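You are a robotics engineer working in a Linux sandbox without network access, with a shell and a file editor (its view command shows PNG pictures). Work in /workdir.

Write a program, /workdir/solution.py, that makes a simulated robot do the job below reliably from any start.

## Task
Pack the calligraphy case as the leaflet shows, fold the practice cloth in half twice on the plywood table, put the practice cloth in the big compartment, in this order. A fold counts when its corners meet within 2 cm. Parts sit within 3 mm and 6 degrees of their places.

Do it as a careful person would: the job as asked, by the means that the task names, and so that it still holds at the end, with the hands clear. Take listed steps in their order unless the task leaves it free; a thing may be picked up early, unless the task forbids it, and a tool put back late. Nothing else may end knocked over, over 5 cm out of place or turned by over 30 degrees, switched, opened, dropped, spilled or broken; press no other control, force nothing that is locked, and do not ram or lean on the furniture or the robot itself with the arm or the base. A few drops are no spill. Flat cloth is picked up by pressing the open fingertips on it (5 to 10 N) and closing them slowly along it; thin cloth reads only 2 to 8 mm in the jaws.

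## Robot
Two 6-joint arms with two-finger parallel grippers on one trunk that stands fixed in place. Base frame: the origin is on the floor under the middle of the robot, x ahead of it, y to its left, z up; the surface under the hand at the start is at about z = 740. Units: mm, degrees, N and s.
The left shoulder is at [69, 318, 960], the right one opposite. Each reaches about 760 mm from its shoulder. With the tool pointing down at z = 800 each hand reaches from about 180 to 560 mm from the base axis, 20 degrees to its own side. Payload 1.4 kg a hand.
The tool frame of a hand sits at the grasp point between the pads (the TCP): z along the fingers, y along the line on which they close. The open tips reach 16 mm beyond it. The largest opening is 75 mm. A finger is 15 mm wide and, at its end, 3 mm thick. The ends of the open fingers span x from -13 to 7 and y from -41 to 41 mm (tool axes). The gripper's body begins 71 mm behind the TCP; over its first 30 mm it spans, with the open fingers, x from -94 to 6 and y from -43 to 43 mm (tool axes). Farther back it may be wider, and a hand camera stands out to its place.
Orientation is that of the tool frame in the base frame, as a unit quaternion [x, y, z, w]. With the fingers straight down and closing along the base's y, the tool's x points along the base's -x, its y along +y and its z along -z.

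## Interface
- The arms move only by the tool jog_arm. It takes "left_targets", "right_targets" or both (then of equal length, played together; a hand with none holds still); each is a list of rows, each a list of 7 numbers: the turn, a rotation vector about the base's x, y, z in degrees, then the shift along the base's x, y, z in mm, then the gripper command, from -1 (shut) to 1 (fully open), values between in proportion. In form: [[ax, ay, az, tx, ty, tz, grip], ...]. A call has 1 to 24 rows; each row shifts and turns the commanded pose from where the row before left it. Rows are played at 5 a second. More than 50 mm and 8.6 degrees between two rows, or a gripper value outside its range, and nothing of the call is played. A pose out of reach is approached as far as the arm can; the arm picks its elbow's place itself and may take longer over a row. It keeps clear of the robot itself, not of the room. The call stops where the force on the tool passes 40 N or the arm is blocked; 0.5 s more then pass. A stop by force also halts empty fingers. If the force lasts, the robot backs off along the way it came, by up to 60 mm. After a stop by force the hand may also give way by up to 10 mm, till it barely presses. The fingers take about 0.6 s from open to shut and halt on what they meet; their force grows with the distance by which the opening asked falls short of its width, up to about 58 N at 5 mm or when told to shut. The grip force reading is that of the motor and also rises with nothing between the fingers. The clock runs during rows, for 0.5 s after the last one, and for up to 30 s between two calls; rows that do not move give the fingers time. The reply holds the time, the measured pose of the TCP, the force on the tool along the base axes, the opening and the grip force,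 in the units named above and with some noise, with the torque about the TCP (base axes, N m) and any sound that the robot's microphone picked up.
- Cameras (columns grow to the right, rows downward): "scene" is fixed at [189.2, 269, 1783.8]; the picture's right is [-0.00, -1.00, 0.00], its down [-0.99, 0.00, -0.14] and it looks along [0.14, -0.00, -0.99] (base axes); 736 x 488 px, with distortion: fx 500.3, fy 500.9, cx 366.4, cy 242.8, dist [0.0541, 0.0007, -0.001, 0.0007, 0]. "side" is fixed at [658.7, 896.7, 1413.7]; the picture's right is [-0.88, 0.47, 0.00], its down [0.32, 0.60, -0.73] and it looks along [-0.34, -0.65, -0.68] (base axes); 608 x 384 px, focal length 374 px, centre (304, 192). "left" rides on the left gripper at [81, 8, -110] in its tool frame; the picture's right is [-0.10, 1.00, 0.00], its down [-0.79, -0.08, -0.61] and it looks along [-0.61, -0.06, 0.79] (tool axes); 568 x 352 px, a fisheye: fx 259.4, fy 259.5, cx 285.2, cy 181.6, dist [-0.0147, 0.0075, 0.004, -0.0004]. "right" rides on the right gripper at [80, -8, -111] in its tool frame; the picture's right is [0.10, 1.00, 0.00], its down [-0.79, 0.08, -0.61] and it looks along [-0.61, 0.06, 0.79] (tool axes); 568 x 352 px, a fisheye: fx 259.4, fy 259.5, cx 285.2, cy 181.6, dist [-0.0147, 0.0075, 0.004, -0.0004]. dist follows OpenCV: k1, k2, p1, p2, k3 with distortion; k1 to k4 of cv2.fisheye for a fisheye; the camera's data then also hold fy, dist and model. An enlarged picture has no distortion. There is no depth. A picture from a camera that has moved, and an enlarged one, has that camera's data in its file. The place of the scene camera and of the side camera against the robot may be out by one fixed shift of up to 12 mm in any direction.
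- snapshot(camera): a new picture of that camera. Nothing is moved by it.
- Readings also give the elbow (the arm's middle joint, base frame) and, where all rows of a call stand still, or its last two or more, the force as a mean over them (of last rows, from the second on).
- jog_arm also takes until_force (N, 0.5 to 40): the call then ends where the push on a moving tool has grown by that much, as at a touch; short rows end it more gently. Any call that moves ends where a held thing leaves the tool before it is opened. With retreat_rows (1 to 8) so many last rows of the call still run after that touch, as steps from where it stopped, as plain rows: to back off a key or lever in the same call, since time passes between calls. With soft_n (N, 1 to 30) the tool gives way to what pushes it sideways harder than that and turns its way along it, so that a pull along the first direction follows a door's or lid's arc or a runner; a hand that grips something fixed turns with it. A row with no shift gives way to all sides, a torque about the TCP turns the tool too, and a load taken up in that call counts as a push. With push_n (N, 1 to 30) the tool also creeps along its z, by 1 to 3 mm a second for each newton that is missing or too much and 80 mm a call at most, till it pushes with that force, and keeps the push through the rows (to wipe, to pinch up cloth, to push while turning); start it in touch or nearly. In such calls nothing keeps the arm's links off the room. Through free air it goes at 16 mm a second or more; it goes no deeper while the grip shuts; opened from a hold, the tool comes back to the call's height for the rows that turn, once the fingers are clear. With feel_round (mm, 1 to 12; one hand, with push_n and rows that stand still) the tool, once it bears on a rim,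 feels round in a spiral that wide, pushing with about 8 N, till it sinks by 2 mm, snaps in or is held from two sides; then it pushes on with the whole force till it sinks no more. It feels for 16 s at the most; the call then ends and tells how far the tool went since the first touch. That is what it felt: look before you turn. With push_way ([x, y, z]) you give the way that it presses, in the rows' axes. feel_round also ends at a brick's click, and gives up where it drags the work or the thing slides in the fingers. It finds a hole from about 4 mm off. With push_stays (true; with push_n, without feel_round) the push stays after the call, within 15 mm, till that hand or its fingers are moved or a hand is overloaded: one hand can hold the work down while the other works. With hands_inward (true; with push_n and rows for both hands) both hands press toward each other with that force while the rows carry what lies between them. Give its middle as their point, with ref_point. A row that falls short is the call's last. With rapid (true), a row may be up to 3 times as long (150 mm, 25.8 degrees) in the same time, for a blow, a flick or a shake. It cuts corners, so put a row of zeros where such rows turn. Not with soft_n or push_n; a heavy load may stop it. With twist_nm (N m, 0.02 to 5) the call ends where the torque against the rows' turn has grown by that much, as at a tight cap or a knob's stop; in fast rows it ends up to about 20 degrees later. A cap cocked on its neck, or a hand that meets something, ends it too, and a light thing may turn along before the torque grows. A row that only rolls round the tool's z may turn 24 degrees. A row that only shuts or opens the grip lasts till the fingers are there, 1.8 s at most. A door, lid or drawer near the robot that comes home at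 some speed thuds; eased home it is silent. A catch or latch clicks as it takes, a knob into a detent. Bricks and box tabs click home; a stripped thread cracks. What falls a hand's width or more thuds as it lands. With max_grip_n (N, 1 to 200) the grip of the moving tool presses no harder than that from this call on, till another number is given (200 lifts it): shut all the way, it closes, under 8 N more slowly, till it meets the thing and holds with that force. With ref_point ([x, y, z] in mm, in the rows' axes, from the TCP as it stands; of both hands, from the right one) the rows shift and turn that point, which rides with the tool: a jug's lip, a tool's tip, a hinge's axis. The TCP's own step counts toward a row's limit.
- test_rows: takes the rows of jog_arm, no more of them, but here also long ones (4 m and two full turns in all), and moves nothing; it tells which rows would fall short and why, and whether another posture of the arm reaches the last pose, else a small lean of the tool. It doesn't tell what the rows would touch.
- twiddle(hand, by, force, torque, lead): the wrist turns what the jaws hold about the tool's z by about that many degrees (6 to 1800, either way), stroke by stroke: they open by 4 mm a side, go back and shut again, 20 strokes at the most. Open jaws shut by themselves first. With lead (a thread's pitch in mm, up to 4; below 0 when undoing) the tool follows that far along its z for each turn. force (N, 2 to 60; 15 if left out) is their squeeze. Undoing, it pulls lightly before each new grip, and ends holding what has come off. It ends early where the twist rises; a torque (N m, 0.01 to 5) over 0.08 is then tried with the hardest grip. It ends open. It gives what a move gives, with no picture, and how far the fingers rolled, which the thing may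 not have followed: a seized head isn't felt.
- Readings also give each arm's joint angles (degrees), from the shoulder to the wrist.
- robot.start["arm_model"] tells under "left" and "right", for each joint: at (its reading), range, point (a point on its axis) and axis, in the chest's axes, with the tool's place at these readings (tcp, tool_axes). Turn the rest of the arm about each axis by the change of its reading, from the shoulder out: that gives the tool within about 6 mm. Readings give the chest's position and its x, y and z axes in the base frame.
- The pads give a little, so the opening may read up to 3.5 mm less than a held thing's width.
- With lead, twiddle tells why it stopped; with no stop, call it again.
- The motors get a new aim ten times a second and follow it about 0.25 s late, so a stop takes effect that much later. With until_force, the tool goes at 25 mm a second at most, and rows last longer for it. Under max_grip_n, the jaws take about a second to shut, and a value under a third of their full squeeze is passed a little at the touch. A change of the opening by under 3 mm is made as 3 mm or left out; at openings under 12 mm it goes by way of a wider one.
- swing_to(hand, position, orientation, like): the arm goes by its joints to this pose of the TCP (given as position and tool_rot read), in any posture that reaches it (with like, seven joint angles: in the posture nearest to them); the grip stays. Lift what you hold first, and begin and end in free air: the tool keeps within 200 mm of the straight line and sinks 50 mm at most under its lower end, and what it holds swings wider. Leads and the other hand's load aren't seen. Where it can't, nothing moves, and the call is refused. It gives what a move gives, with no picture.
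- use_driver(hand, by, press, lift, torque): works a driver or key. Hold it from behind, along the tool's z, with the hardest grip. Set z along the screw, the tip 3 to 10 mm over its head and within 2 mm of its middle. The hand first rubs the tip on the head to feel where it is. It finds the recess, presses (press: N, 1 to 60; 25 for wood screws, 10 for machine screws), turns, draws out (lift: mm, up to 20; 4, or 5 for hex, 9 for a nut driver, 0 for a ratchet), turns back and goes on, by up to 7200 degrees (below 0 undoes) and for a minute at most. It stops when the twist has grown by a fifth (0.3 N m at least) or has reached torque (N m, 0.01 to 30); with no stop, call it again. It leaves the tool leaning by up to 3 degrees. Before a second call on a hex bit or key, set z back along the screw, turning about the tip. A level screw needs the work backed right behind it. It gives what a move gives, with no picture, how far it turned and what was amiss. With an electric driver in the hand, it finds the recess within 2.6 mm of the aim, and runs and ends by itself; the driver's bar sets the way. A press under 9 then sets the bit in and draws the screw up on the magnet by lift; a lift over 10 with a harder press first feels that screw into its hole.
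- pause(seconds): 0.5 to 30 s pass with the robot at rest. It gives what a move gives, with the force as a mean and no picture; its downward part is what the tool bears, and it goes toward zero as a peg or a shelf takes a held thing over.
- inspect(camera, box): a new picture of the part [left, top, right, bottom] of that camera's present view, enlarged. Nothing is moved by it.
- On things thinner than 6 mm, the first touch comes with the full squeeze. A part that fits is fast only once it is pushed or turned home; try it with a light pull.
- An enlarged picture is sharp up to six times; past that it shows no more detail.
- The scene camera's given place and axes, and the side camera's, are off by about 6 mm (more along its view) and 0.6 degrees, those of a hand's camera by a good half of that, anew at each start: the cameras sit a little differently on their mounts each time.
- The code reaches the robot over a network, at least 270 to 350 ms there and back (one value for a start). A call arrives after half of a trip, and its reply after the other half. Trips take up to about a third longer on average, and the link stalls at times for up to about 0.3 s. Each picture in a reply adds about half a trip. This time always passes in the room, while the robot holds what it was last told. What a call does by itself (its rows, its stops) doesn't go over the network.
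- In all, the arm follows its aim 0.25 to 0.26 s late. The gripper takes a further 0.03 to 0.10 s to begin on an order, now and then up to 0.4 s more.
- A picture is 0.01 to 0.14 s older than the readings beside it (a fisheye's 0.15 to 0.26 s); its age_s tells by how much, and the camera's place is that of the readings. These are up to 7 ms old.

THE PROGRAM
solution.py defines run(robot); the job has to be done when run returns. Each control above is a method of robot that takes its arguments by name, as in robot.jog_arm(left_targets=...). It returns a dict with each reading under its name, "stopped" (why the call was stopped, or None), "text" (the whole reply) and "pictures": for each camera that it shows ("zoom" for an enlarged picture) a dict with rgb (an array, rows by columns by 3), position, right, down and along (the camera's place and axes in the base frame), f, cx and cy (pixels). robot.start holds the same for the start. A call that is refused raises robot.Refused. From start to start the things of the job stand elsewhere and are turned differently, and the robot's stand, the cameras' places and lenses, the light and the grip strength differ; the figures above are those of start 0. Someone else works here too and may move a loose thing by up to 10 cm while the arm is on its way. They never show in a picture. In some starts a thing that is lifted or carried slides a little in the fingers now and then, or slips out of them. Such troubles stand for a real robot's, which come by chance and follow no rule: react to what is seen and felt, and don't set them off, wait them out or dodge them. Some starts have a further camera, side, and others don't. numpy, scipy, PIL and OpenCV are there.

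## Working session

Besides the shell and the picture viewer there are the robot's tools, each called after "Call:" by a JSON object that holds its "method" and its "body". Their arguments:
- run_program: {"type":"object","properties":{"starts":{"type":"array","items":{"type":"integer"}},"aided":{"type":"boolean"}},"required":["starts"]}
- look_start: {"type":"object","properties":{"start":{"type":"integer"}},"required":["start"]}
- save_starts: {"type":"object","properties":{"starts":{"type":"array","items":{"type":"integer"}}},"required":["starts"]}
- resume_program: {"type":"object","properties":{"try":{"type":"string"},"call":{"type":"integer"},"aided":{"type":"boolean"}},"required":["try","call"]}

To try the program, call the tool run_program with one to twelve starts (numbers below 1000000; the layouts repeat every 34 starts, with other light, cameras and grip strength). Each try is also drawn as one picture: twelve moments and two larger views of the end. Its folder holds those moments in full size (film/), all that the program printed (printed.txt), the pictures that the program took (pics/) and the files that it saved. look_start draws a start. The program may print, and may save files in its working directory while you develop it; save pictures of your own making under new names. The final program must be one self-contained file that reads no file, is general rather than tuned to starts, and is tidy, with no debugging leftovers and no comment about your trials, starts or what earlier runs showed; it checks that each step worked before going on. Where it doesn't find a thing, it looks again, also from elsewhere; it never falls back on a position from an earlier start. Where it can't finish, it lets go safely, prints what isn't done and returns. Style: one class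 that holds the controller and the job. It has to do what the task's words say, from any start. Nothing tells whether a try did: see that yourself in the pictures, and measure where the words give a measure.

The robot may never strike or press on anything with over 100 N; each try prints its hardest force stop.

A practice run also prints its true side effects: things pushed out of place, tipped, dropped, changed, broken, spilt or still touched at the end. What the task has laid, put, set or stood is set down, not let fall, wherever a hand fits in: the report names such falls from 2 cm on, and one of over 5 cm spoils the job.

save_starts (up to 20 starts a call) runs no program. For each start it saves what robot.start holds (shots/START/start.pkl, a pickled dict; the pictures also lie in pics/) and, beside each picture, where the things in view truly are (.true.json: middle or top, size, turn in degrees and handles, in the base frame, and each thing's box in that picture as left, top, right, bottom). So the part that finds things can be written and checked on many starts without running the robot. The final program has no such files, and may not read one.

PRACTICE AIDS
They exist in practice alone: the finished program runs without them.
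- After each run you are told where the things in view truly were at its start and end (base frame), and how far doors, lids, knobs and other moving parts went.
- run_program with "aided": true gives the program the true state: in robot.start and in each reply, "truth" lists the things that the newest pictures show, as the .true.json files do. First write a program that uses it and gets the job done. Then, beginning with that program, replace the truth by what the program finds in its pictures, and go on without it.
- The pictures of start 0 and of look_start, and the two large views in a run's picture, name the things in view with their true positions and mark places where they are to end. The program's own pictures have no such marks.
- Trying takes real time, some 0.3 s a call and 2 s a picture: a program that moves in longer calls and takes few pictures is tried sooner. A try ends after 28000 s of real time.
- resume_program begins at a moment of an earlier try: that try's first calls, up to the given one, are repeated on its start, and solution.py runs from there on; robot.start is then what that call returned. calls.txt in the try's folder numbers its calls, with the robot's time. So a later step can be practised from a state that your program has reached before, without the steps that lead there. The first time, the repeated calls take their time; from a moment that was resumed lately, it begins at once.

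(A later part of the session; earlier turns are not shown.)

```bash
cd /workdir; cat src/40_control*
```

```text
class Job:
    """The controller of the robot and the job that it does."""

    def __init__(self, robot):
        self.robot = robot
        self.random = np.random.default_rng(0)
        self.arms = {hand: self.new_arm(hand) for hand in SIDE}
        self.overhead = Record(pose=camera_pose(robot.start['pictures']['scene']))
        self.whites = {}
        self.case, self.board, self.rails, self.leaflet = (
            Record(shape=shape, pose=None) for shape in (CASE, BOARD, RAILS, LEAFLET))
        self.trunk = Record(shape=TRUNK, pose=np.eye(4))
        self.table = self.cloth = None
        self.parts = make_parts()

    # ---------------------------------------------------------------------------------------- arms

    def new_arm(self, hand):
        start = self.robot.start
        pose = self.read_pose(start, hand)
        mount = inverse(pose) @ camera_pose(start['pictures'][hand])
        return Record(command=pose, q=backward(hand, pose), slack=np.zeros(6), grip=1.0,
                      gap=start[hand + '_finger_gap'], errors=ERROR_MEAN.copy(),
                      doubt=np.diag(ERROR_SPREAD ** 2), leads=LEADS.copy(), given_mount=mount,
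                      mount=mount, held=None, hold=None, astray=False)

    @staticmethod
    def read_pose(reply, hand):
        T = shift(reply[hand + '_position'])
        T[:3, :3] = Rotation.from_quat(reply[hand + '_tool_rot']).as_matrix()
        return T

    def links(self, hand, errors=None):
        """The true angles of an arm's links."""
        arm = self.arms[hand]
        errors = arm.errors if errors is None else errors
        return arm.q + joint_errors(hand, arm.q, errors) + errors[LASH] * arm.slack

    def tool(self, hand):
        return true_pose(hand, self.links(hand), self.arms[hand].errors)

    def readings_for(self, hand, links):
        errors = self.arms[hand].errors
        return links - joint_errors(hand, links - joint_errors(hand, links, errors), errors)

    def reach_margin(self, hand, T):
        """Degrees left to the nearest joint limit at these tool poses; negative out of reach."""
        errors = self.arms[hand].errors
        q = true_links(hand, T, errors) - errors[OFFSET]
        return np.nan_to_num(np.minimum(q - JOINT_LOW, JOINT_HIGH - q).min(-1), nan=-90.0)

    def note(self, reply):
        """Take over the readings of a reply. The local calibration fades with the way gone."""
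        for hand, arm in self.arms.items():
            q = backward(hand, self.read_pose(reply, hand))
            gone = q - arm.q
            arm.q, arm.gap = q, reply[hand + '_finger_gap']
            kept = np.ones(36)
            kept[LOCAL] = np.exp(-norm(gone) / 50 - min(norm(gone), 1) / 12)
            arm.errors = arm.errors * kept
            arm.doubt = arm.doubt * np.outer(kept, kept) + np.diag((1 - kept ** 2) * ERROR_SPREAD ** 2)
        return reply

    def swing(self, hand, T):
        """Go through free air to a pose as it is read; this also fixes the commanded pose."""
        arm = self.arms[hand]
        before = arm.q
        try:
            self.note(self.robot.swing_to(hand=hand, position=origin(T).tolist(),
                                          orientation=Rotation.from_matrix(T[:3, :3]).as_quat().tolist()))
            arm.command, arm.astray = T, False
            arm.slack = np.clip(arm.slack + (arm.q - before) / 0.25, -1, 1)
        except self.robot.Refused:
            q = backward(hand, T)
            self.move({hand: true_pose(hand, q + joint_errors(hand, q, arm.errors), arm.errors)})
            arm.astray = True

    @staticmethod
    def rows(start, poses, grip):
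        before = np.concatenate([start[None], poses[:-1]])
        return np.c_[untwist(poses @ inverse(before))[:, :3], origin(poses) - origin(before),
                     np.broadcast_to(grip, len(poses))]

    def send(self, commands, grips=None, **options):
        """Play commanded poses, a row each, for one hand or both. False if they fell short.

        A stop makes the measured poses the commanded ones, for both arms.
        """
        rows = {hand: self.rows(self.arms[hand].command, poses, (grips or {}).get(hand, self.arms[hand].grip))
                for hand, poses in commands.items()}
        count = len(next(iter(commands.values())))
        for part in np.array_split(np.arange(count), -(-count // 24)):
            reply = self.note(self.robot.jog_arm(
                **{hand + '_targets': rows[hand][part].tolist() for hand in rows}, **options))
            short = 'out of reach' in reply['text']
            for hand, arm in self.arms.items():
                if hand in rows:
                    arm.command, arm.grip = commands[hand][part[-1]], float(rows[hand][part[-1], 6])
                    arm.astray |= short or 'push_n' in options
                if reply['stopped'] or short and hand in rows:
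                    arm.command = forward(hand, arm.q)
            if reply['stopped'] or short:
                return False
        return True

    def allowed(self, hand, *poses):
        """Whether the robot would let the tool go to these poses; it keeps well clear of its own body."""
        arm = self.arms[hand]
        aims = self.readings_for(hand, true_links(hand, shift((-5, 0, 0)) @ poses[::-1], arm.errors))
        if np.isnan(aims).any():
            return True
        poses = forward(hand, np.vstack([np.linspace(backward(hand, arm.command), aims[0], 7)[1:], aims[1:]]))
        reply = self.robot.test_rows(**{hand + '_targets': self.rows(arm.command, poses, arm.grip).tolist()})
        return "robot's body" not in reply['text']

    def move(self, paths, pace=30.0, grips=None, learn=False, press=0.0):
        """Take one hand or both through true tool poses, by at most pace mm a row.

        Each joint's command leads it by its friction and by what the load makes it sag, so that it
        arrives where it should. Slow moves through free air can teach the leads.
        """
        ways, counts = {}, 1
        for hand, path in paths.items():
            way = true_links(hand, np.reshape(path, (-1, 4, 4)), self.arms[hand].errors)
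            if self.reach_margin(hand, np.reshape(path, (-1, 4, 4))).min() < -2.5:
                raise RuntimeError(f'a pose is out of the {hand} arm\'s reach')
            ways[hand] = way = np.vstack([self.links(hand), way])
            poses = forward(hand, way)
            steps = untwist(inverse(poses[:-1]) @ poses[1:])
            need = np.max([norm(steps[:, 3:]), 5 * norm(steps[:, :3]),
                           4 * np.abs(np.diff(way, axis=0)).max(1)], 0)
            counts = np.maximum(counts, np.ceil(need / pace).astype(int))
        aims = {}
        for hand, way in ways.items():
            arm = self.arms[hand]
            links = np.vstack([np.linspace(a, b, n + 1)[1:] for a, b, n in zip(way, way[1:], counts)])
            sense, offsets = np.zeros(6), []
            for leg in np.diff(way, axis=0):
                sense = np.where(np.abs(leg) > 0.04, np.sign(leg), sense)
                arm.slack = np.where(sense == 0, arm.slack, sense)
                lead = (arm.leads[0] * (1 - sense) + arm.leads[1] * (1 + sense)) / 2
                offsets.append(lead - arm.errors[LASH] * arm.slack)
            aim = self.readings_for(hand, links) + np.repeat(offsets, counts, 0)
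            if arm.held:
                torque = arm.held.mass * 9.81 * levers(hand, links, origin(arm.hold)) / 1000
                aim += np.degrees(torque / STIFFNESS)
            aim -= np.degrees(press * levers(hand, links, 16 * UP) / 1000 / STIFFNESS)
            aim = np.clip(aim, JOINT_LOW + 0.3, JOINT_HIGH - 0.3)
            aims[hand] = np.vstack([backward(hand, arm.command), aim, aim[-1]])
        before = {hand: self.arms[hand].q for hand in ways}
        done = self.send(self.within_row_limits(aims), grips)
        for hand, way in ways.items() if done and learn else ():
            arm, leg, short = self.arms[hand], way[-1] - way[-2], way[-1] - self.links(hand)
            stuck = (np.abs(arm.q - before[hand]) < 0.04) & (short * leg > 0) & (np.abs(short) > 0.08)
            more = np.where(stuck, 0.22 * np.sign(short), 0.35 * np.clip(short, -0.6, 0.6))
            arm.leads = LEADS * np.clip((arm.leads + more * [leg < -0.3, leg > 0.3]) / LEADS, 0.4, 2.2)
        return done

    @staticmethod
    def within_row_limits(aims):
        """Commanded poses along joint angles, with every step that is too long for a row halved."""
        while True:
            poses = {hand: forward(hand, q) for hand, q in aims.items()}
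            steps = np.array([untwist(inverse(T[:-1]) @ T[1:]) for T in poses.values()])
            long = np.flatnonzero(((norm(steps[..., :3]) > 8.4) | (norm(steps[..., 3:]) > 49)).any(0))
            if not len(long):
                return {hand: T[1:] for hand, T in poses.items()}
            aims = {hand: np.insert(q, long + 1, (q[long] + q[long + 1]) / 2, 0)
                    for hand, q in aims.items()}

    def set_gap(self, hand, gap, rows=1, **options):
        """Open or shut the fingers to a gap, over so many rows, with the arm at rest."""
        arm = self.arms[hand]
        grips = np.linspace(arm.grip, np.clip(gap / 37.5 - 1, -1, 1), rows + 1)[1:]
        return self.send({hand: np.repeat(arm.command[None], rows, 0)}, {hand: grips}, **options)

    def bodies(self, but=None):
        """The things whose places are known."""
        things = [self.case, self.board, self.rails, *self.parts]
        return [thing for thing in things if thing.pose is not None and thing is not but]

    def obstacles(self, but=None):
        return widened(height_field([*self.bodies(but), self.leaflet, self.trunk]), 2)

    def raised(self, hand, T, height):
        """The pose that much higher, and tilted or drawn inward where the arm needs that."""
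        bearing = turn(Z, heading(origin(T) - shoulder(hand)))
        lean, inward = grid(np.arange(-30, 61, 2), (0, 0.3, 0.6))
        poses = (shift(origin(T)) @ bearing @ shift(height * np.c_[-inward, 0 * lean, 1 + 0 * lean])
                 @ turn(Y, -lean) @ inverse(bearing) @ shift(-origin(T)) @ T)
        cost = np.abs(lean) + 60 * inward - 100 * np.minimum(self.reach_margin(hand, poses), 2.5)
        return poses[cost.argmin()]

    def route(self, hand, T):
        """The lowest and straightest way to a pose that keeps the hand and its load clear.

        A long way also clears the tallest part, wherever someone may have put that.
        """
        arm, here = self.arms[hand], self.tool(hand)
        field = np.maximum(self.obstacles(arm.held), TABLE + 68 * (norm(origin(T - here)[:2]) > 60))
        points = hand_points(arm.gap, 75 - arm.gap)[0]
        if arm.held:
            points = np.vstack([points, apply(arm.hold, arm.held.skin[:300])])
        best = (-np.inf, None)
        for rise, inward in sorted(zip(*grid(np.arange(0, 200, 10), (0, 50, 100, 150))), key=sum):
            level = min(here[2, 3], T[2, 3]) + rise
            path = [self.raised(hand, E, level - E[2, 3]) if level > E[2, 3] else E for E in (here, T)]
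            if inward:
                middle = true_pose(hand, true_links(hand, np.array(path), arm.errors).mean(0), arm.errors)
                path.insert(1, shift(inward * unit((shoulder(hand) - origin(middle)) * (1, 1, 0))) @ middle)
            if self.reach_margin(hand, np.array(path)).min() > -2:
                links = true_links(hand, np.array(path), arm.errors)
                way = np.linspace(links[:-1], links[1:], 24).reshape(-1, 6)
                room = headroom(field, apply(true_pose(hand, way, arm.errors), points)).min()
                if room > best[0] + 3 or room > 16:
                    best = room, path
                if room > 16:
                    break
        return [*(best[1] or []), T]

    def travel(self, hand, T, gap=None):
        """Go to a pose through free air. If the command has gone astray, fix it on arrival."""
        arm = self.arms[hand]
        grips = None if gap is None else {hand: min(gap / 37.5 - 1, 1)}
        done = self.move({hand: self.route(hand, T)}, 24 if arm.held else 36, grips)
        if done and (arm.astray or norm(origin(self.tool(hand) - T)) > 9):
            self.swing(hand, forward(hand, arm.q))
        return done

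    def park(self, hand, bearing=PARKED[0]):
        """Take an arm out of the way, to its own side."""
        q = np.r_[SIDE[hand] * bearing, PARKED[1:]]
        arm = self.arms[hand]
        if np.abs(arm.q - q)[1:4].max() > 8 or SIDE[hand] * arm.q[0] < bearing - 8:
            self.travel(hand, true_pose(hand, q, arm.errors))

    # ------------------------------------------------------------------------------------- cameras

    def scene_view(self, centre=None, width=None):
        """A picture from above: all of it, or enlarged so that it spans width mm about a point."""
        if centre is None:
            picture = self.robot.snapshot(camera='scene')['pictures']['scene']
            return make_view(picture, self.overhead, white=self.whites.get('scene'))
        lens = self.robot.start['pictures']['scene']
        size = np.array(lens['rgb'].shape[1::-1], float)
        seen = apply(inverse(self.overhead.pose), centre)
        box = size * np.clip(width * lens['f'] / seen[2] / size[0], 1 / 6, 1)
        corner = np.clip(pixels(lens, seen) - box / 2, 0, size - box)
        reply = self.robot.inspect(camera='scene', box=np.r_[corner, corner + box].astype(int).tolist())
        picture = reply['pictures']['zoom']
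        given = inverse(camera_pose(lens)) @ camera_pose(picture)
        return make_view(picture, self.overhead, given, self.whites.get('scene'))

    def hand_view(self, hand):
        """A picture from a hand at rest, on a carrier that stands for the tool."""
        arm = self.arms[hand]
        for _ in range(4):
            picture = self.robot.snapshot(camera=hand)['pictures'][hand]
            pose = camera_pose(picture) @ inverse(arm.given_mount)
            crept = norm(origin(pose) - origin(forward(hand, arm.q)))
            arm.q = backward(hand, pose)
            if crept < 1.0:
                break
        view = make_view(picture, Record(pose=self.tool(hand)), arm.mount, self.whites.get(hand),
                         [gripper_blocker(arm.gap)])
        if view.white is None:
            view.white = self.whites[hand] = white_point(view, self.case)
        return view

    def tool_doubt(self, hand):
        """How the tool's pose varies with the arm's errors, and the covariance that results."""
        arm = self.arms[hand]
        back = inverse(self.tool(hand))
        varied = [true_pose(hand, self.links(hand, e), e) for e in arm.errors + 0.01 * np.eye(36)]
        slope = untwist(back @ np.array(varied)).T / 0.01
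        return slope, slope @ arm.doubt @ slope.T + np.diag([0.02] * 3 + [0.05] * 3) ** 2

    def localise(self, hand, view, landmarks, others=()):
        """Find the tool's pose from the landmarks in its picture and calibrate the arm with it."""
        arm, tool = self.arms[hand], view.carrier
        slope, doubt = self.tool_doubt(hand)
        expected, best = tool.pose, None
        spread = np.sqrt(np.diag(doubt))
        blur = view.picture['f'] * (np.radians(spread[:3].max()) + spread[3:].max() / 250)
        span = float(np.clip(2 * blur, 4, 30))
        for attempt in range(16 if span > 10 else 4):
            scatter = self.random.multivariate_normal(np.zeros(6), doubt) * min(attempt, 2) * 0.6
            tool.pose = expected @ twist(scatter)
            if span > 10 or attempt:
                u, v = np.degrees(best_slide(view, landmarks, max(span, 10), others) / view.picture['f'])
                tool.pose = tool.pose @ view.mount @ twist([v, -u, 0, 0, 0, 0]) @ inverse(view.mount)
            reaches = [r for r in (10, 7, 5) if r < span or attempt] + [4, 3, 2]
            fit = align([view], landmarks, [unknown(tool, doubt, expected)], reaches, others, 6)
            fit.met, fit.pose = fit.share @ fit.count / max(fit.count.sum(), 1), tool.pose
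            if best is None or fit.met > best.met:
                best = fit
            if best.met > 0.75:
                break
        found = best.met > 0.6 and best.count.sum() > 40
        if found:
            gain = arm.doubt @ slope.T
            weight = best.information @ np.linalg.inv(np.eye(6) + doubt @ best.information)
            arm.errors = arm.errors + gain @ np.linalg.solve(doubt, untwist(inverse(expected) @ best.pose))
            left = arm.doubt - gain @ weight @ gain.T
            arm.doubt = (left + left.T) / 2
        tool.pose = self.tool(hand)
        return found

    def find_mount(self, hand, picture):
        """Fit the camera's place on the hand to the outline of the fingers."""
        arm = self.arms[hand]
        fingers = Record(shape=finger_outline(arm.gap), pose=np.eye(4))
        camera = Record(pose=None)
        view, best = make_view(picture, camera), (0, arm.mount)
        for depth in (0, 3, -3):
            camera.pose = arm.given_mount @ lift(depth)
            slide = best_slide(view, [fingers], 16, spacing=3) * 115 / picture['f']
            camera.pose = camera.pose @ shift([*-slide, 0])
            prior = unknown(camera, [0.3] * 3 + [3] * 3, arm.given_mount)
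            fit = align([view], [fingers], [prior], [6, 4, 3, 2, 2], spacing=2)
            best = max(best, (fit.share[0], camera.pose), key=lambda pair: pair[0])
        arm.mount = best[1]
        return best[0]

    # --------------------------------------------------------------------------- case, board, arms

    def find_furniture(self):
        """Locate the case and the board; their known sizes also set the scene camera right."""
        flat = [1e-3, 1e-3, 3, 20, 20, 1e-3]
        given = self.overhead.pose
        for _ in range(3):
            whole = self.scene_view()
            self.case.pose = find_slab(whole, 240, 366, 24, lambda rgb: tints(rgb)[..., 0])
            self.board.pose = find_slab(whole, 330, 240, BOARD_TOP, lambda rgb: tints(rgb) @ (-1, 1, 0))
            bodies = [self.case, self.board]
            unknowns = [unknown(body, flat) for body in bodies]
            unknowns.append(unknown(self.overhead, [0.5, 0.5, 0.4, 4, 4, 8], given))
            align([whole], bodies, unknowns, [4, 3, 2, 2], spacing=3)
            views = [self.scene_view(origin(body.pose), 600) for body in bodies]
            fit = align(views, bodies, unknowns, [4, 3, 2, 2], spacing=3)
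            if fit.share.min() > 0.55:
                self.rails.pose = self.board.pose
                whole.white = self.whites['scene'] = white_point(whole, self.case)
                self.leaflet.pose = find_leaflet(whole, self.case)
                self.table = find_table(whole, bodies)
                return whole
        raise RuntimeError('the case or the parts board was not found')

    def landmarks(self):
        return [self.case, self.board]

    def gaze(self, hand, target, height, swivel=0.0, tilt=10.0):
        """A tool pose at a height over the table, with the camera looking toward the target."""
        yaw = heading(target - shoulder(hand))
        for back in range(0, 400, 20):
            place = apply(turn(Z, yaw), (-back, 0, 0)) + (*target[:2], TABLE + height)
            T = hand_pose(place, yaw + swivel, tilt)
            if self.reach_margin(hand, T) > 4:
                break
        return T

    def calibrate(self, hand):
        """Show the case to an arm's camera from several poses, then the board to the left one."""
        side, case, board = SIDE[hand], self.case.pose, self.board.pose
        stops = [(apply(case, (-40, 60 * side, 0)), 190, 0, 10),
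                 (apply(case, (-60, 40 + 90 * side, 0)), 140, 40 * side, 25),
                 (apply(case, (-30, 70 + 130 * side, 0)), 130, -30 * side, 0)]
        if hand == 'left':
            stops += [(apply(board, (-30, -60, 0)), 190, 0, 10), (apply(board, (0, 0, 0)), 160, 40, 25)]
        found = 0
        for number, stop in enumerate(stops):
            self.swing(hand, self.gaze(hand, *stop))
            self.note(self.robot.pause(seconds=1.0))
            view = self.hand_view(hand)
            if not number:
                self.find_mount(hand, view.picture)
                view.mount = self.arms[hand].mount
            found += self.localise(hand, view, self.landmarks(), self.bodies())
        if found < 2:
            raise RuntimeError(f'the {hand} camera does not recognise the case')
```

```bash
cd /workdir; cat src/50_find.py src/90_run.py src/30_things.py src/35_ground.py
```

```text
    def prepare(self):
        for hand in SIDE:
            self.swing(hand, forward(hand, PARKED * [SIDE[hand], 1, 1, 1, 1, 1]))
        self.survey()
        for hand in ('right', 'left'):
            self.calibrate(hand)
            self.park(hand, 20)
        for part in self.parts:
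            if part.pose is None:
                self.seek(part)

    # ------------------------------------------------------------------------------- finding parts

    def look(self, hand):
        """A picture from a hand, set right by the case and the board, and whether those were seen."""
        arm, view = self.arms[hand], self.hand_view(hand)
        if arm.held:
            arm.held.pose = self.tool(hand) @ arm.hold
        view.placed = self.localise(hand, view, self.landmarks(), self.bodies())
        if arm.held:
            arm.held.pose = self.tool(hand) @ arm.hold
        return view

    def search(self, part, view, enlarge, best=Record(merit=0.65, pose=None)):
        """Seek a part all over the table in a picture, to better a fit; without any it has no pose."""
        others = self.bodies(part)
        field, blanked = height_field(others), [*others, self.leaflet]
        ranked = sorted((guesses(part, view, spot, part.radius, 3, field, blanked)[0]
                         for spot in colour_spots(part, view, self.table, blanked)),
                        key=lambda guess: -guess.score)
        tried = []
        for guess in ranked:
            spot = origin(guess.pose)
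            if guess.score > 0.15 and best.merit < 1 and all(norm(spot - old) > 15 for old in tried):
                tried.append(spot)
                close = self.scene_view(spot, 240 + 1.5 * part.radius) if enlarge else view
                best = best_of([best, recognise(part, close, spot, 12, field, others)])
        part.pose = best.pose

    def survey(self):
        """Find the furniture and the loose parts from above."""
        for hand in SIDE:
            if self.table is not None:
                self.park(hand)
        before = self.case.pose
        whole = self.find_furniture()
        loose = [part for part in self.parts
                 if not part.packed and all(part is not arm.held for arm in self.arms.values())]
        for part in self.parts:
            if part.packed:
                part.pose = self.case.pose @ inverse(before) @ part.pose
        for part in loose:
            part.pose = None
        for part in loose:
            self.search(part, whole, True)

    def seek(self, part):
        """Look for a lost part from above, then through the hands' cameras."""
        self.survey()
        spots = [('left', self.board, (0, 0, 0)), ('right', self.case, (0, -60, 0)),
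                 ('left', self.board, (0, -260, 0)), ('right', self.case, (0, 180, 0)),
                 ('left', self.board, (-120, 100, 0)), ('left', self.board, (160, 60, 0))]
        for hand, body, spot in spots:
            if part.pose is None:
                self.take_turn(hand)
                self.travel(hand, self.gaze(hand, apply(body.pose, spot), 170, tilt=-5), 75)
                self.search(part, self.look(hand), False)
        if part.pose is None:
            raise RuntimeError(f'the {part.name} was not found')

    def inspect_part(self, hand, part, sure=0.6):
        """Measure a resting part from close by. It is left without a pose if no fit is that sure."""
        view, others = self.look(hand), self.bodies(part)
        fit = recognise(part, view, origin(part.pose), 15, height_field(others), others, part.pose)
        if fit.merit < 0.9:
            self.search(part, view, False, Record(merit=max(0.85, fit.merit + 0.2),
                                                  pose=fit.pose if fit.merit > sure else None))

    # ------------------------------------------------------------------------------- the whole job

    def withdraw(self):
        """Set down whatever a hand still holds, open both and take them clear."""
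        for hand, arm in self.arms.items():
            if arm.grip < 1 and arm.gap < 60:
                points = hand_points(arm.gap)[0]
                if arm.held:
                    points = np.vstack([points, apply(arm.hold, arm.held.skin)])
                room = headroom(self.obstacles(arm.held), apply(self.tool(hand), points)).min()
                if arm.held or arm.grip < -0.9:
                    self.move({hand: self.raised(hand, self.tool(hand), -max(room - 1, 0))}, 8)
                    self.release(hand, min(arm.gap + 16, 75))
        for hand in SIDE:
            self.park(hand, 50)

    def do(self):
        """Work through the steps; where one fails, let go and tell what is left."""
        steps = [('find the case and the parts', self.prepare),
                 *((f'pack the {part.name}', partial(self.pack, part)) for part in self.parts),
                 ('fold the cloth twice', self.fold),
                 ('put the cloth in the big compartment', self.stow)]
        try:
            while steps:
                steps[0][1]()
                steps.pop(0)
        except (RuntimeError, self.robot.Refused) as trouble:
            print(f'Stopped: {trouble}. Not done: {", ".join(name for name, _ in steps)}.')
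        self.withdraw()


def run(robot):
    Job(robot).do()
# ------------------------------------------------------------------------------------------ things

INSERT = 22.0
FLOOR = 4.0
BOARD_TOP = 9.0
COMPARTMENT = np.array([0.0, 95.0, FLOOR])
HOVER = 35.0
FINGER = ((16, -5.9, 5.3, 0, 3), (-9.3, -26.8, 6.3, 0.34, 6.4), (-45.5, -56.8, 6.3, 2.5, 21.3),
          (-71, -94, 6.3, 3.5, 22))
POCKETS = [(rectangle(213.3, 14, INSERT, (0, y)), 5) for y in (-9, -39)]
POCKETS += [(rectangle(92, 18, INSERT, (x, -73)), 6.5) for x in (56, -56)]
POCKETS += [(rectangle(87, 54, INSERT, (-64, -136)), 10), (rectangle(22, 22, INSERT, (24, -164)), 10),
            (circle(24, INSERT, (86, -138)), 10), (circle(17, INSERT, (24, -117)), 10)]


def case_shape():
    """The case, from the middle of its underside, with the big compartment toward +y."""
    walls = [block(4.5, 375, 0, 26, (s * 122.4, 0)) for s in (1, -1)]
    walls += [block(240.3, 4.5, 0, 26, (0, s * 185.25)) for s in (1, -1)]
    inside = [block(240.3, 190, 0, INSERT, (0, -88)), block(240.3, 176, 0, FLOOR, (0, 95))]
    return make_shape(walls + inside, [(rim, UP, 1) for rim, _ in POCKETS])


def finger_solids(gap, grown=0.0):
    """The two fingers in tool axes, from their cross sections: z, x from, x to, y from, y to."""
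    return [np.array([[x, side * (gap / 2 + y), z + grown]
                      for z, x0, x1, y0, y1 in pair
                      for x in (x0 - grown, x1 + grown) for y in (y0 - grown, y1 + grown)])
            for pair in zip(FINGER, FINGER[1:]) for side in (1, -1)]


def finger_outline(gap):
    """The fingers' ends as dark silhouettes, without the seams between their sections."""
    shape = make_shape(finger_solids(gap))
    low, high = np.sort([shape.a[:, 2], shape.b[:, 2]], 0)
    kept = (low > -50) & ((high > low) | (low > 0))
    for key in ('a', 'b', 'n1', 'n2'):
        setattr(shape, key, getattr(shape, key)[kept])
    shape.sharp, shape.polarity = np.zeros(kept.sum(), bool), np.ones(kept.sum())
    return shape


def gripper_blocker(gap):
    return make_shape(finger_solids(gap, 1.5) + [block(120, 130, -120, -60, (-44, 0))])


def hand_points(gap, opening=0.0):
    """Points on the hand in tool axes, as it opens from a gap, and how far each stays off things."""
    points = []
    for z in (16, 10, 2, -9, -21, -33, -45, -58):
        x0, x1, y0, y1 = (np.interp(-z, -np.array(FINGER)[:, 0], c) for c in np.array(FINGER).T[1:])
        points += [(x, side * (gap / 2 + y), z) for side in (1, -1)
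                   for y in np.linspace(y0 + 1, y1 + opening / 2, 2 + (opening > 14))
                   for x in np.linspace(x0, x1, 2 + int((x1 - x0) / 16))]
    xs, ys = np.linspace(-94, 10, 5), np.linspace(-1, 1, 6)
    for axes in ((xs, max(47, (gap + opening) / 2 + 24.5) * ys, (-70,)), (xs, 62 * ys, (-120,)),
                 ((69, 93), (-20, 0, 20), (-96, -122)), ((-80, -10), (-40, 40), (-190,))):
        points += list(zip(*grid(*axes)))
    points = np.array(points, float)
    return points, np.interp(-points[:, 2], (-16, 60), (0.3, 7))


def grasps(tips, width, spins=(0, 180), angles=np.arange(-30, 53, 7.5), frame=np.eye(4), cost=0.0):
    """Tool poses in a part's axes that close on it with the fingertips at one of the given points.

    The tool is spun about the frame's z from closing along its y, then tilted about the line on
    which it closes. From above, the tips' lower corner is at the point. With a wider range of
    angles the tips go a little beyond it.
    """
    tip, spin, angle = grid(np.arange(len(tips)), spins, angles)
    T = frame @ hand_pose(np.zeros(3), spin, angle)
    if np.ptp(angles) < 90:
        T = lift(5.6 * np.abs(T[:, 2, 0])) @ T @ lift(-16)
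    else:
        T = T @ lift(-12)
    return [Record(pose=shift(tips[k]) @ pose, width=width, span=width, cost=cost + 2 * k)
            for k, pose in zip(tip, T)]


def askew(part, grasp):
    """Tool poses turned, rolled or drawn back from a grasp on a resting part, and what each costs.

    The part turns into the square grasp as the fingers close.
    """
    T = part.pose @ grasp.pose
    pivot = shift(apply(T, 16 * UP)) @ turn(Z, heading(T[:3, Y]))
    yaw, roll, back = grid(np.arange(-30, 31, 10), np.arange(-24, 25, 8), (0, 4, 8))
    change = turn(Z, yaw) @ turn(Y, roll)
    tips = apply(inverse(pivot) @ T, [(0, side * (grasp.width / 2 + 7), 16) for side in (1, -1)])
    rise = tips[:, 2].min() - apply(change, tips)[..., 2].min(1)
    poses = lift(rise + 0.4 * back) @ pivot @ change @ inverse(pivot) @ T @ lift(-0.6 * back)
    return poses, 4 + (yaw / 7) ** 2 + (roll / 5) ** 2 + back


def straddled(part, grasp, T):
    """The grasp made from a tool pose askew of it; None if the fingers would miss the part."""
    x, y, z = apply(inverse(T) @ part.pose, part.skin).T
    edge = np.interp(-z, -np.array(FINGER)[:, 0], np.array(FINGER)[:, 1])
    across = apply(inverse(grasp.pose), part.skin)[:, 1]
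    gripped = (z < 12) & (x > edge + 1) & (x < 5)
    if not all((gripped & (side * across > grasp.width / 2 - 1)).any() for side in (1, -1)):
        return None
    passed = y[(z < 18) & (x > edge - 3) & (x < 9)]
    pose = inverse(part.pose) @ T @ shift((0, (passed.min() + passed.max()) / 2, 0))
    return Record(pose=pose, width=grasp.width, span=np.ptp(passed), cost=grasp.cost)


def make_part(name, solids, marks, colours, seats, holds, stances, symmetry, mass, base=None, drop=0,
              hollow=False):
    """A part, described from the middle of its underside and used from its centre.

    It belongs at one of the seats, on its base part or else in the case. The stances are the ways
    in which it can rest, upright first. It repeats so many times in a turn about its z (0: round).
    It is let go drop above its seat.
    """
    height = np.vstack(solids)[:, 2].max()
    down = lift(-height / 2)
    shape = make_shape([apply(down, s) for s in solids], [(apply(down, p), n, n is UP) for p, n in marks])
    for hold in holds:
        hold.pose = down @ hold.pose
    return Record(name=name, shape=shape, skin=skin(shape, 3), radius=norm(shape.points).max(),
                  height=height, colours=colours, grasps=holds, stances=stances, symmetry=symmetry,
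                  mass=mass, base=base, drop=drop, hollow=hollow,
                  depth=(11 if base else INSERT) - seats[0][2],
                  seats=[shift(seat) @ lift(height / 2) for seat in seats],
                  pose=None, packed=False, missed=[])


def make_parts():
    """The parts in the order of the leaflet."""
    upright, on_side, on_end = np.eye(4), turn(X, 90), turn(Y, 90)
    around, all_round = np.arange(0, 360, 30), np.arange(-180, 180, 7.5)

    def at(*heights):
        return [(0, 0, z) for z in heights]

    def bands(radius, *heights):
        return [(circle(radius, z), None) for z in heights]

    def brush(name, colours, y):
        along = lift(6) @ turn(Y, 90)
        solid = apply(along, lathe((6, -105), (6, 77), (4.2, 92), (0.6, 105), count=16))
        ferrule = [(apply(along, circle(6, x, count=16)), None) for x in (57, 67.5)]
        holds = grasps([(x, 0, 1.5) for x in (-8, -28, 12)], 12)
        return make_part(name, [solid], ferrule, colours, [(0.5, y, INSERT - 5)], holds, [upright],
                         1, 0.03, drop=4.5)

    def weight():
        holds = grasps([(0, 0, 3.5), (0, 0, 9), (-12, 0, 9), (12, 0, 9)], 16)
        ends = [(x, 0, 9) for x in (26, -26)]
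        holds += grasps(ends, 16, angles=all_round, cost=12)
        holds += grasps(ends, 18, angles=all_round, frame=on_side, cost=12)
        part = make_part('paperweight', [block(90, 16, 0, 18)], [], ['brass'],
                         [(x, -73, INSERT - 6.5) for x in (56, -56)], holds, [upright, on_end, on_side], 2, 0.3)
        part.shape.polished, part.shape.rounded = True, 1.0
        return part

    pot = make_part('paste pot', [lathe((23, 0), (23, 22))],
                    [(circle(18.9, 22), UP), *bands(23, 4.7, 8.75)], ['paste', 'white'],
                    [(86, -138, INSERT - 10)], grasps(at(6, 12.5), 46, around), [upright], 0, 0.07,
                    hollow=True)
    stone = make_part('ink stone', [block(85, 52, 0, 22)], [(rectangle(73.5, 40.5, 22), UP)],
                      ['slate'], [(-64, -136, INSERT - 10)],
                      grasps([(0, 0, 6), (0, 0, 12.5), (-12, 0, 8), (12, 0, 8)], 52), [upright], 2, 0.3,
                      hollow=True)
    pot_cover = make_part('pot cover', [lathe((17, 0), (17, 6.7)),
                                        lathe((23, 6.7), (23, 10.7), (6, 15.9)),
                                        lathe((6, 15.9), (7.25, 25.5), (5, 29))], [], ['blue'],
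                          [(0, 0, 11 - 6.7)], grasps(at(17.5), 14.5, around), [upright], 0, 0.03, pot)
    stone_cover = make_part('stone cover', [block(85, 52, 8.5, 17), block(71, 38, 0, 8.5)], [],
                            ['rosewood'], [(0, 0, 11 - 8.5)],
                            grasps([(0, 0, 5), (0, 0, 9.5), (-12, 0, 6), (12, 0, 6)], 52),
                            [upright], 2, 0.07, stone)
    stone_cover.shape.rounded = 0.9
    seal = make_part('seal', [block(20, 20, 0, 56)], [], ['jade'],
                     [(24, -164, INSERT - 10)],
                     grasps(at(34, 41), 20, (0, 90, 180, 270))
                     + grasps(at(40, 28, 16), 20, (0, 90, 180, 270), all_round, cost=10),
                     [upright, on_end], 4, 0.08)
    bottle = make_part('ink bottle', [lathe((16, 0), (16, 45.7), (9, 52.8)), lathe((9.4, 52.8), (9.4, 66))],
                       bands(16, 13.9, 23.4, 29.2, 39), ['black', 'cream'], [(24, -117, INSERT - 10)],
                       grasps(at(30), 32, around) + grasps(at(54), 18.8, around, cost=4)
                       + grasps(at(36), 32, around[::3], all_round, cost=10),
                       [upright, on_end], 0, 0.08)
    return [brush('beige brush', ['bamboo', 'white'], -9),
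            brush('brown brush', ['ebony', 'tuft'], -39),
            weight(), weight(), pot, stone, pot_cover, stone_cover, seal, bottle]


CASE = case_shape()
BOARD = make_shape([block(330, 240, 0, BOARD_TOP)])
RAILS = make_shape([block(10, length, BOARD_TOP, top, (x, y)) for x in (-70, 30)
                    for length, y, top in ((78, 33, 18), (12, 0, 21), (26, 33, 21), (12, 66, 21))])
LEAFLET = make_shape([np.array([(x, y, z) for x, z in ((-5, 0), (195, 0), (185, 265))
                                for y in (-216, 216)], float)])
TRUNK = make_shape([block(246, 846, 0, 860, (40, 0)), block(130, 740, 0, 1000, (50, 0))])


# -------------------------------------------------------------------------------- the height field

CELL = 2.0
CORNER = np.array([0.0, -760.0])
CELLS = (460, 880)


def cover(image, points, value):
    """Paint the convex hull of points that are given as rows and columns."""
    hull = cv2.convexHull(np.round(points[:, ::-1] * 16).astype(np.int32))
    return cv2.fillConvexPoly(image, hull, value, cv2.LINE_8, 4)


def height_field(bodies):
    """The height of the table and of the bodies on it, rows along x and columns along y."""
    field = np.full(CELLS, TABLE, np.float32)
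    for body in bodies:
        for solid in body.shape.solids:
            points = apply(body.pose, solid)
            planes = ConvexHull(points).equations
            low, high = (np.clip((p[:2] - CORNER) // CELL + 1, 0, CELLS).astype(int)
                         for p in (points.min(0), points.max(0)))
            i, j = grid(np.arange(low[0], high[0]), np.arange(low[1], high[1]))
            upward = planes[:, 2] > -1e-6
            level = -((np.c_[i, j] * CELL + CORNER) @ planes[:, :2].T + planes[:, 3])
            level /= np.where(upward, np.maximum(planes[:, 2], 1e-6), planes[:, 2])
            top, bottom = level[:, upward].min(1), level[:, ~upward].max(1)
            field[i, j] = np.where(top > bottom, np.maximum(field[i, j], top), field[i, j])
        for rim, depth in POCKETS if body.shape is CASE else ():
            rim = apply(body.pose, rim + np.sign(rim - rim.mean(0)) * [1, 1, 0])
            cover(field, (rim[:, :2] - CORNER) / CELL, TABLE + INSERT - depth)
    return field


def widened(field, by):
    size = 2 * round(by / CELL) + 1
    return cv2.dilate(field, cv2.getStructuringElement(cv2.MORPH_ELLIPSE, (size, size)))


def headroom(field, points):
    """How far the points are above the field."""
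    cell = np.clip((points[..., :2] - CORNER) / CELL + 0.5, 0, np.subtract(CELLS, 1)).astype(int)
    return points[..., 2] - field[cell[..., 0], cell[..., 1]]


def settled(part, pose, field):
    """The pose in which a part rests on the field, leaning from the given one where it must."""
    points = part.skin @ pose[:3, :3].T
    depth = -points[:, 2].min()
    points, lean = points[points[:, 2] < min(11 - depth, -1)], np.zeros(2)
    level = np.ptp(headroom(field, points * [1.1, 1.1, 0] + origin(pose))) < 0.5
    for step, count in ((1, 0),) if level else ((5, 6), (1, 4)):
        a, b = grid(*(middle + step * np.arange(-count, count + 1) for middle in lean))
        leans = turn(X, a) @ turn(Y, b)
        rise = -headroom(field, apply(leans, points) + origin(pose)).min(1)
        k = (rise + depth * (1 - leans[:, 2, 2]) + 0.02 * np.hypot(a, b)).argmin()
        lean = np.array([a[k], b[k]])
    return lift(rise[k]) @ shift(origin(pose)) @ leans[k] @ shift(-origin(pose)) @ pose
```

```bash
cd /workdir; cat src/37_search.py; cat dev/sol_full.py dev/full_.py; cat dev/build.py
```

```text
# ------------------------------------------------------------------------------- recognising parts

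# Each colour's log red over green, log blue over green and log brightness, and their spreads.
COLOURS = {
    'plywood': ((0.17, -0.26, 0.0), (0.03, 0.04, 0.25)),
    'grey': ((0.0, 0.02, -0.08), (0.03, 0.045, 0.22)),
    'felt': ((0.73, -0.06, -0.45), (0.07, 0.04, 0.35)),
    'bamboo': ((0.19, -0.37, -0.28), (0.03, 0.04, 0.2)),
    'white': ((0.03, -0.01, 0.3), (0.03, 0.04, 0.2)),
    'ebony': ((0.21, -0.04, -0.88), (0.06, 0.04, 0.22)),
    'tuft': ((0.31, -0.35, -0.35), (0.04, 0.05, 0.2)),
    'brass': ((0.24, -0.85, -0.3), (0.08, 0.2, 0.6)),
    'paste': ((1.0, 0.01, -0.6), (0.13, 0.04, 0.25)),
    'slate': ((0.0, 0.07, -0.95), (0.04, 0.04, 0.28)),
    'blue': ((-0.24, 0.53, -0.45), (0.09, 0.13, 0.35)),
    'rosewood': ((0.36, -0.08, -0.62), (0.08, 0.05, 0.22)),
    'jade': ((-0.12, -0.21, -0.2), (0.06, 0.07, 0.35)),
    'black': ((0.01, 0.01, -1.35), (0.06, 0.06, 0.35)),
    'cream': ((0.07, -0.17, -0.1), (0.03, 0.05, 0.3)),
}
# What some of them also look like, in shade or lit by the red felt.
SHADES = {'white': ['grey'], 'black': ['ebony', 'slate'], 'slate': ['ebony', 'black']}


def tints(rgb):
    red, green, blue = np.moveaxis(np.log(rgb + np.float32(3)), -1, 0)
    return np.stack([red - green, blue - green, (red + green + blue) / 3], -1)


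def white_point(view, case):
    """The tints of a neutral grey in a picture, judged by the plywood, first by that round the case."""
    middle, plywood = origin(case.pose)[:2], np.array(COLOURS['plywood'][0])
    table = plan_view(view, middle - (190, 320), middle + (190, 620), TABLE, 4)
    white = np.array([0.0, -0.04, 4.7])
    for rgb, width in ((table, 1.5), (table, 1), (view.picture['rgb'][::3, ::3], 0.6)):
        tint = tints(rgb).reshape(-1, 3)
        near = (np.abs(tint - white - plywood) < width * np.array([0.08, 0.1, 0.6])).all(1)
        if near.sum() > 50:
            white = np.median(tint[near], 0) - plywood
    return white


def likeness(rgb, white, names):
    """How likely each pixel is to have one of the named colours rather than another."""
    tint = (tints(rgb) - white).astype(np.float32)
    odds = {name: (1 + (((tint - np.float32(mean)) / np.float32(spread)) ** 2).sum(-1) / 8) ** -5
            for name, (mean, spread) in COLOURS.items()}
    return np.nan_to_num(sum(odds[name] for name in names) / (sum(odds.values()) + 1e-3))


def find_slab(view, length, width, z, trait, sides=4, low=(60, -700), high=(860, 950)):
    """The pose of the rectangle at whose sides a trait of the colours rises most, going inward.

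    With three sides, the rectangle's far side does not count.
    """
    cell = 3.0
    tint = cv2.GaussianBlur(trait(plan_view(view, low, high, TABLE + z, cell)), (0, 0), 0.8)
    centre = (tint.shape[1] / 2, tint.shape[0] / 2)
    a, b = round(length / cell / 2), round(width / cell / 2)
    best = None
    for yaw in range(-30, 31, 2):
        spin = cv2.getRotationMatrix2D(centre, -yaw, 1)
        image = cv2.warpAffine(tint, spin, tint.shape[::-1], borderValue=np.nan)
        score = 1
        for axis, sign in ((0, 1), (1, 1), (1, -1), (0, -1))[:sides]:
            rise = sign * (np.roll(image, -1, axis) - np.roll(image, 1, axis))
            side = cv2.blur(np.nan_to_num(np.clip(rise, 0, 0.25), nan=0.04), ((2 * b, 1), (1, 2 * a))[axis])
            score = score * np.roll(side + 0.1 * (4 - sides) * axis, sign * (a, b)[axis], axis)
        score[:a + 1] = score[-a - 1:] = score[:, :b] = score[:, -b:] = 0
        row, column = np.unravel_index(score.argmax(), score.shape)
        if best is None or score.max() > best[0]:
            place = cv2.invertAffineTransform(spin) @ (column, row, 1)
            best = score.max(), shift([*(low + cell * place[::-1]), TABLE]) @ turn(Z, yaw)
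    return best[1]


def find_leaflet(view, case):
    """The pose of the leaflet's foot, where the plywood meets white paper behind the case."""
    def paper(rgb):
        return likeness(rgb, view.white, ['white']) / 10 - likeness(rgb, view.white, ['plywood']) / 5

    x, y = origin(case.pose)[:2]
    slab = find_slab(view, 30, 420, 5, paper, 3, (x + 135, y - 300), (x + 380, y + 900))
    return slab @ shift((-15, 0, 0))


def shadow(view, points, z):
    """Where the points appear on the plane at height z."""
    eye = origin(eye_pose(view))
    return (eye + (points - eye) * ((z - eye[2]) / (points[:, 2] - eye[2]))[:, None])[:, :2]


def find_table(view, things):
    """The corners of the table top on which these things stand, as far as it is seen."""
    cell, low = 4.0, np.array([100.0, -700.0])
    wood = likeness(plan_view(view, low, (900, 950), TABLE, cell), view.white, ['plywood', 'bamboo'])
    wood = cv2.morphologyEx(np.uint8(wood > 0.5), cv2.MORPH_OPEN, np.ones((3, 3)))
    cover(wood, (np.vstack([apply(t.pose, t.shape.points)[:, :2] for t in things]) - low) / cell, 1)
    _, labels, sizes, _ = cv2.connectedComponentsWithStats(cv2.dilate(wood, np.ones((9, 9))))
    cells = np.argwhere(wood * (labels == 1 + sizes[1:, cv2.CC_STAT_AREA].argmax()))
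    return low + cell * cells[ConvexHull(cells).vertices]


def colour_plan(colours, view, low, high, z, cell, others):
    """A plan of where the colours show, with the other bodies blanked, but for case and board."""
    plan = likeness(plan_view(view, low, high, z, cell), view.white, colours).astype(np.float32)
    for body in others:
        if not any(body.shape is shape for shape in (CASE, BOARD, RAILS)):
            cover(plan, (shadow(view, apply(body.pose, body.shape.points), z) - low) / cell, 0)
    return plan


def colour_spots(part, view, table, others, count=5):
    """The places on the table where the part's main colour shows most."""
    cell, z, low = 3.0, TABLE + 20, table.min(0)
    size = np.sort(np.ptp(part.shape.points, axis=0))
    plan = colour_plan(part.colours[:1], view, low, table.max(0), z, cell, others)
    blobs = cv2.GaussianBlur(plan, (0, 0), size[1] / 4 / cell)
    blobs -= cv2.GaussianBlur(plan, (0, 0), size[1] / cell)
    blobs *= cv2.erode(cover(np.zeros_like(blobs), (table - low) / cell, 1), np.ones((13, 13)),
                       borderValue=0)
    spots = []
    for _ in range(count):
        row, column = np.unravel_index(blobs.argmax(), blobs.shape)
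        spots.append(np.array([*(low + cell * np.array([row, column])), z]))
        cv2.circle(blobs, (int(column), int(row)), round(size[2] * 0.7 / cell), -1, -1)
    return spots


def likely_stances(part, expected):
    """A paperweight looks much the same on its side, so it is taken to rest as it did, or upright."""
    if not part.shape.polished:
        return part.stances
    was = 0 if expected is None else np.abs(np.array(part.stances)[:, 2, :3] @ expected[2, :3]).argmax()
    return [part.stances[k] for k in ((0,), (1, 0), (2,))[was]]


def guesses(part, view, spot, reach, cell, field, others, expected=None):
    """Poses within reach of a spot at which the part's silhouette fits its colours, best first."""
    half = 1.3 * part.radius + 12
    low, high = spot[:2] - half - reach, spot[:2] + half + reach + cell
    plan = colour_plan(part.colours, view, low, high, spot[2], cell, others)
    ring = np.ones((2 * round(4 / cell) + 1,) * 2, np.uint8)
    floor = spot[2] - headroom(field, spot)
    found = []
    for number, stance in enumerate(likely_stances(part, expected)):
        repeats = part.symmetry if stance[2, 2] > 0.5 else 2 if part.symmetry else 1
        for yaw in np.arange(0, 360 / repeats, 4 if part.radius > 60 else 9) if repeats else [0]:
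            pose = turn(Z, yaw) @ stance
            pose = shift([*spot[:2], floor - apply(pose, part.shape.points)[:, 2].min()]) @ pose
            inside = np.zeros((int(2 * half / cell),) * 2, np.float32)
            for solid in part.shape.solids:
                cover(inside, (shadow(view, apply(pose, solid), spot[2]) - spot[:2] + half) / cell, 1)
            around = cv2.dilate(inside, ring) - inside
            pattern = inside / max(inside.sum(), 1) - around / max(around.sum(), 1)
            score = cv2.matchTemplate(plan, pattern, cv2.TM_CCORR)
            slide = np.array(np.unravel_index(score.argmax(), score.shape)) * cell - reach
            found.append(Record(score=score.max(), stance=number, pose=shift([*slide, 0]) @ pose))
    return sorted(found, key=lambda guess: -guess.score)


def squared(pose, way, axis=None):
    """The pose turned the shortest way till one of its axes, or the given one, points that way."""
    axes = np.hstack([pose[:3, :3], -pose[:3, :3]]).T
    axis = axes[(axes @ way).argmax()] if axis is None else axis
    turned = pose.copy()
    turned[:3, :3] = Rotation.align_vectors([way], [axis])[0].as_matrix() @ pose[:3, :3]
    return turned


def visible(view, points, bodies):
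    """The pixels of those points that are in the picture and that no body hides."""
    points = points[in_picture(view, project(view, points))]
    for body in [*bodies, *riders(view)]:
        points = points[~hidden(body, origin(eye_pose(view)), points)]
    return project(view, points)


def agreement(part, view, others):
    """How much of the part's visible surface has its colours in the picture."""
    points = apply(part.pose, part.skin[::1 + len(part.skin) // 400])
    if part.shape.polished:
        top = squared(part.pose, UP)[2, :3] @ part.pose[:3, :3].T
        points = points[points @ top > (points @ top).max() - 1]
    uv = visible(view, points, [part, *others])
    if len(uv) < 10:
        return 0.0
    colours = {name for colour in part.colours for name in [colour, *SHADES.get(colour, ())]}
    return likeness(sample(view.picture['rgb'], uv[None]), view.white, colours).mean()


def groove_side(part, view, others):
    """How much darker a line shows where the seal's groove belongs than at its other end."""
    across, depths = np.linspace(-7, 7, 8), []
    ring = np.array([p for a in across for s in (10, -10) for p in ((a, s, 0), (s, a, 0))])
    for end in (1, -1):
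        profile = []
        for z in np.arange(19, 25.6, 0.5):
            uv = visible(view, apply(part.pose, ring + end * z * UP), [part, *others])
            profile.append(np.log(sample(view.image, uv[None]).mean()) if len(uv) > 3 else np.nan)
        profile = np.array(profile)
        dips = np.minimum(profile[:-6], profile[6:]) - profile[3:-3]
        depths.append(np.nan_to_num(dips).max())
    return depths[0] - depths[1]


def judged(part, view, fit, others):
    edges, colour = fit.share[0] * min(1, fit.count[0] / 20), agreement(part, view, others)
    return Record(pose=part.pose, edges=edges, colour=colour, merit=edges * (0.4 + colour ** 0.5))


def grounded(part, pose, floor):
    return lift(floor - apply(pose, part.shape.points)[:, 2].min()) @ pose


def sunk(part, field):
    """How deep a part is in the field, not counting the edges of steps."""
    return -headroom(-widened(-field, 4), apply(part.pose, part.skin)).min()


def supports(part, pose, field):
    """The ways in which a part near a step may rest, as poses and floors: on it, under it, leaning."""
    level = squared(pose, UP)
    around = apply(level, 1.4 * part.skin)
    floors = around[:, 2] - headroom(field, around)
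    high = floors > floors.min() + 2
    if not high.any():
        return []
    pivot = shift(origin(level)) @ turn(Z, heading(around[high].mean(0) - around[~high].mean(0)))
    return [(level, np.median(floors[high])),
            *((pivot @ turn(Y, -lean) @ inverse(pivot) @ level, floors.min()) for lean in (0, 9, 17, 25))]


def fit_resting(part, view, pose, reach, field, others, floor=None):
    """Fit a part that rests on the field, from a pose that is up to reach mm off.

    With a floor given, it keeps about the lean of that pose.
    """
    def rest(pose):
        return settled(part, squared(pose, UP), field) if floor is None else grounded(part, pose, floor)

    scale = view.picture['f'] / norm(origin(pose) - origin(eye_pose(view)))
    spacing = max(2.5, 2 * scale)
    part.pose = rest(pose)
    steps = project(view, origin(part.pose) + np.diag([1.0, 1, 0]))
    slide = best_slide(view, [part], reach * scale, others, spacing)
    part.pose = shift([*np.linalg.solve((steps[:2] - steps[2]).T, slide), 0]) @ part.pose
    for reaches in ([4 * scale, 3 * scale, 2 * scale], [1.5 * scale, 3, 2]):
        part.pose = rest(part.pose)
        lean = 0.5 if np.abs(part.pose[2, :3]).max() > 0.999 else 4
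        doubt = doubt_about(part.pose, shift(origin(part.pose)), [lean, lean, 8, 8, 8, 0.3 + lean / 4])
        fit = align([view], [part], [unknown(part, doubt)], np.maximum(reaches, 2), others, spacing)
    found = judged(part, view, fit, others)
    if floor is not None:
        afloat = floor - origin(part.pose)[2] + headroom(widened(field, 4), origin(part.pose))
        found.merit *= 0.6 if max(sunk(part, field), afloat) > 2.5 else 1 - lean / 40
    return found


def fit_in_place(part, view, pose, field, others):
    """Fit a part that is about at this pose, whatever it rests on."""
    part.pose = pose
    doubt = doubt_about(pose, shift(origin(pose)), [1.5, 1.5, 2, 1.5, 1.5, 0.7])
    fit = align([view], [part], [unknown(part, doubt)], [6, 4, 3, 2], others, 3)
    return judged(part, view, fit, others)


def best_of(fits):
    return max(fits, key=lambda fit: fit.merit)


def fit_from(part, view, ranked, field, others):
    """The best fit that comes of a few guesses at one stance, with more tries where it is poor."""
    starts = []
    for guess in ranked:
        if len(starts) < 3 and all(norm(untwist(inverse(pose) @ guess.pose)[:3]) > 12 for pose in starts):
            starts.append(guess.pose)
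    best = best_of(fit_resting(part, view, pose, 7, field, others) for pose in starts)
    if best.edges > 0.85 or best.colour < 0.2:
        return best
    turned = shift(origin(best.pose)) @ turn(Z, (-6, 6)) @ shift(-origin(best.pose)) @ best.pose
    best = best_of([best, *(fit_resting(part, view, pose, 5, field, others) for pose in turned)])
    return best_of([best, *(fit_resting(part, view, pose, 10, field, others, floor)
                            for pose, floor in supports(part, best.pose, field))])


def recognise(part, view, spot, reach, field, others, expected=None):
    """The best fit of a part within reach of a spot, where the part is then put."""
    fits = []
    if expected is not None:
        fits = [fit_resting(part, view, expected, 5, field, others),
                fit_in_place(part, view, expected, field, others)]
        for fit in fits:
            fit.merit += 0.04
    if all(fit.merit < 0.95 for fit in fits):
        ranked = guesses(part, view, spot, reach, 1.5, field, others, expected)
        ranked = [guess for guess in ranked if guess.score >= ranked[0].score - 0.3]
        fits += [fit_from(part, view, [guess for guess in ranked if guess.stance == stance], field, others)
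                 for stance in {guess.stance for guess in ranked}]
    best = best_of(fits)
    part.pose = best.pose
    ground = height_field([body for body in others if body is not part.base]) if part.base else field
    part.pose = lift(max(0.0, sunk(part, ground))) @ part.pose
    if part.name == 'seal':
        if expected is not None and expected[:3, 2] @ part.pose[:3, 2] < 0:
            part.pose = part.pose @ turn(Y, 180)
        if groove_side(part, view, others) < -0.04:
            part.pose = part.pose @ turn(Y, 180)
    return Record(pose=part.pose, merit=best.merit, fits=fits)


def twins(part):
    """The poses in which the part looks as it does now."""
    if 'brush' in part.name:
        return part.pose @ turn(X, np.arange(360))
    poses = part.pose @ turn(Z, np.arange(0, 360, 360 / (part.symmetry or 720)))
    return np.concatenate([poses, poses @ turn(X, 180)]) if part.name == 'paperweight' else poses


def nearest_twin(part, like):
    poses = twins(part)
    return poses[np.einsum('nij,ij->n', poses[:, :3, :3], like[:3, :3]).argmax()]


def in_stance(part):
    """The twin of the part's pose that is nearest to one of its stances."""
    poses = twins(part)
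    return poses[(poses[:, 2, :3] @ np.array(part.stances)[:, 2, :3].T).max(1).round(6).argmax()]


def headroom_needed(part, T):
    """How far above a grasp the fingertips are clear of the part."""
    tips = apply(T, [(x, y, 16) for x in (-6, 6) for y in (-20, 20)])
    return float(np.clip(apply(part.pose, part.shape.points)[:, 2].max() - tips[:, 2].min() + 3, 8, 22))


import sys; sys.path.insert(0,'/workdir/dev')
from full_ import *
"""dev only: the whole job, traced; works aided or not"""
from lab31 import *
import rig
BUDGET=900
_get=Recorder.__getattr__
def limited(s,name):
    if STATE.n>BUDGET: raise KeyboardInterrupt('budget')
    return _get(s,name)
Recorder.__getattr__=limited
class Base(Job):
    shots=0; tag=''
    def hand_view(s,hand):
        v=Job.hand_view(s,hand); STATE.view=v; return v
    def pack(s,part):
        checkpoint(s,'p%d'%[p is part for p in s.parts].index(True)); Job.pack(s,part)
        if part is s.parts[-1]: checkpoint(s,'packed'); log('## packed')
    def stow(s): checkpoint(s,'stow'); Job.stow(s)
class Traced(Cloth,Base): pass
def run(robot):
    j=STATE.job=Traced(Recorder(robot))
    try: j.do()
    except BaseException as e: log(traceback.format_exc()); print('CRASH',repr(e)[:200],'at call',STATE.n)
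    log('## end')
import glob
open('/workdir/dev/main.py','w').write(''.join(open(f).read() for f in sorted(glob.glob('/workdir/src/[0-9]*.py'))))
```

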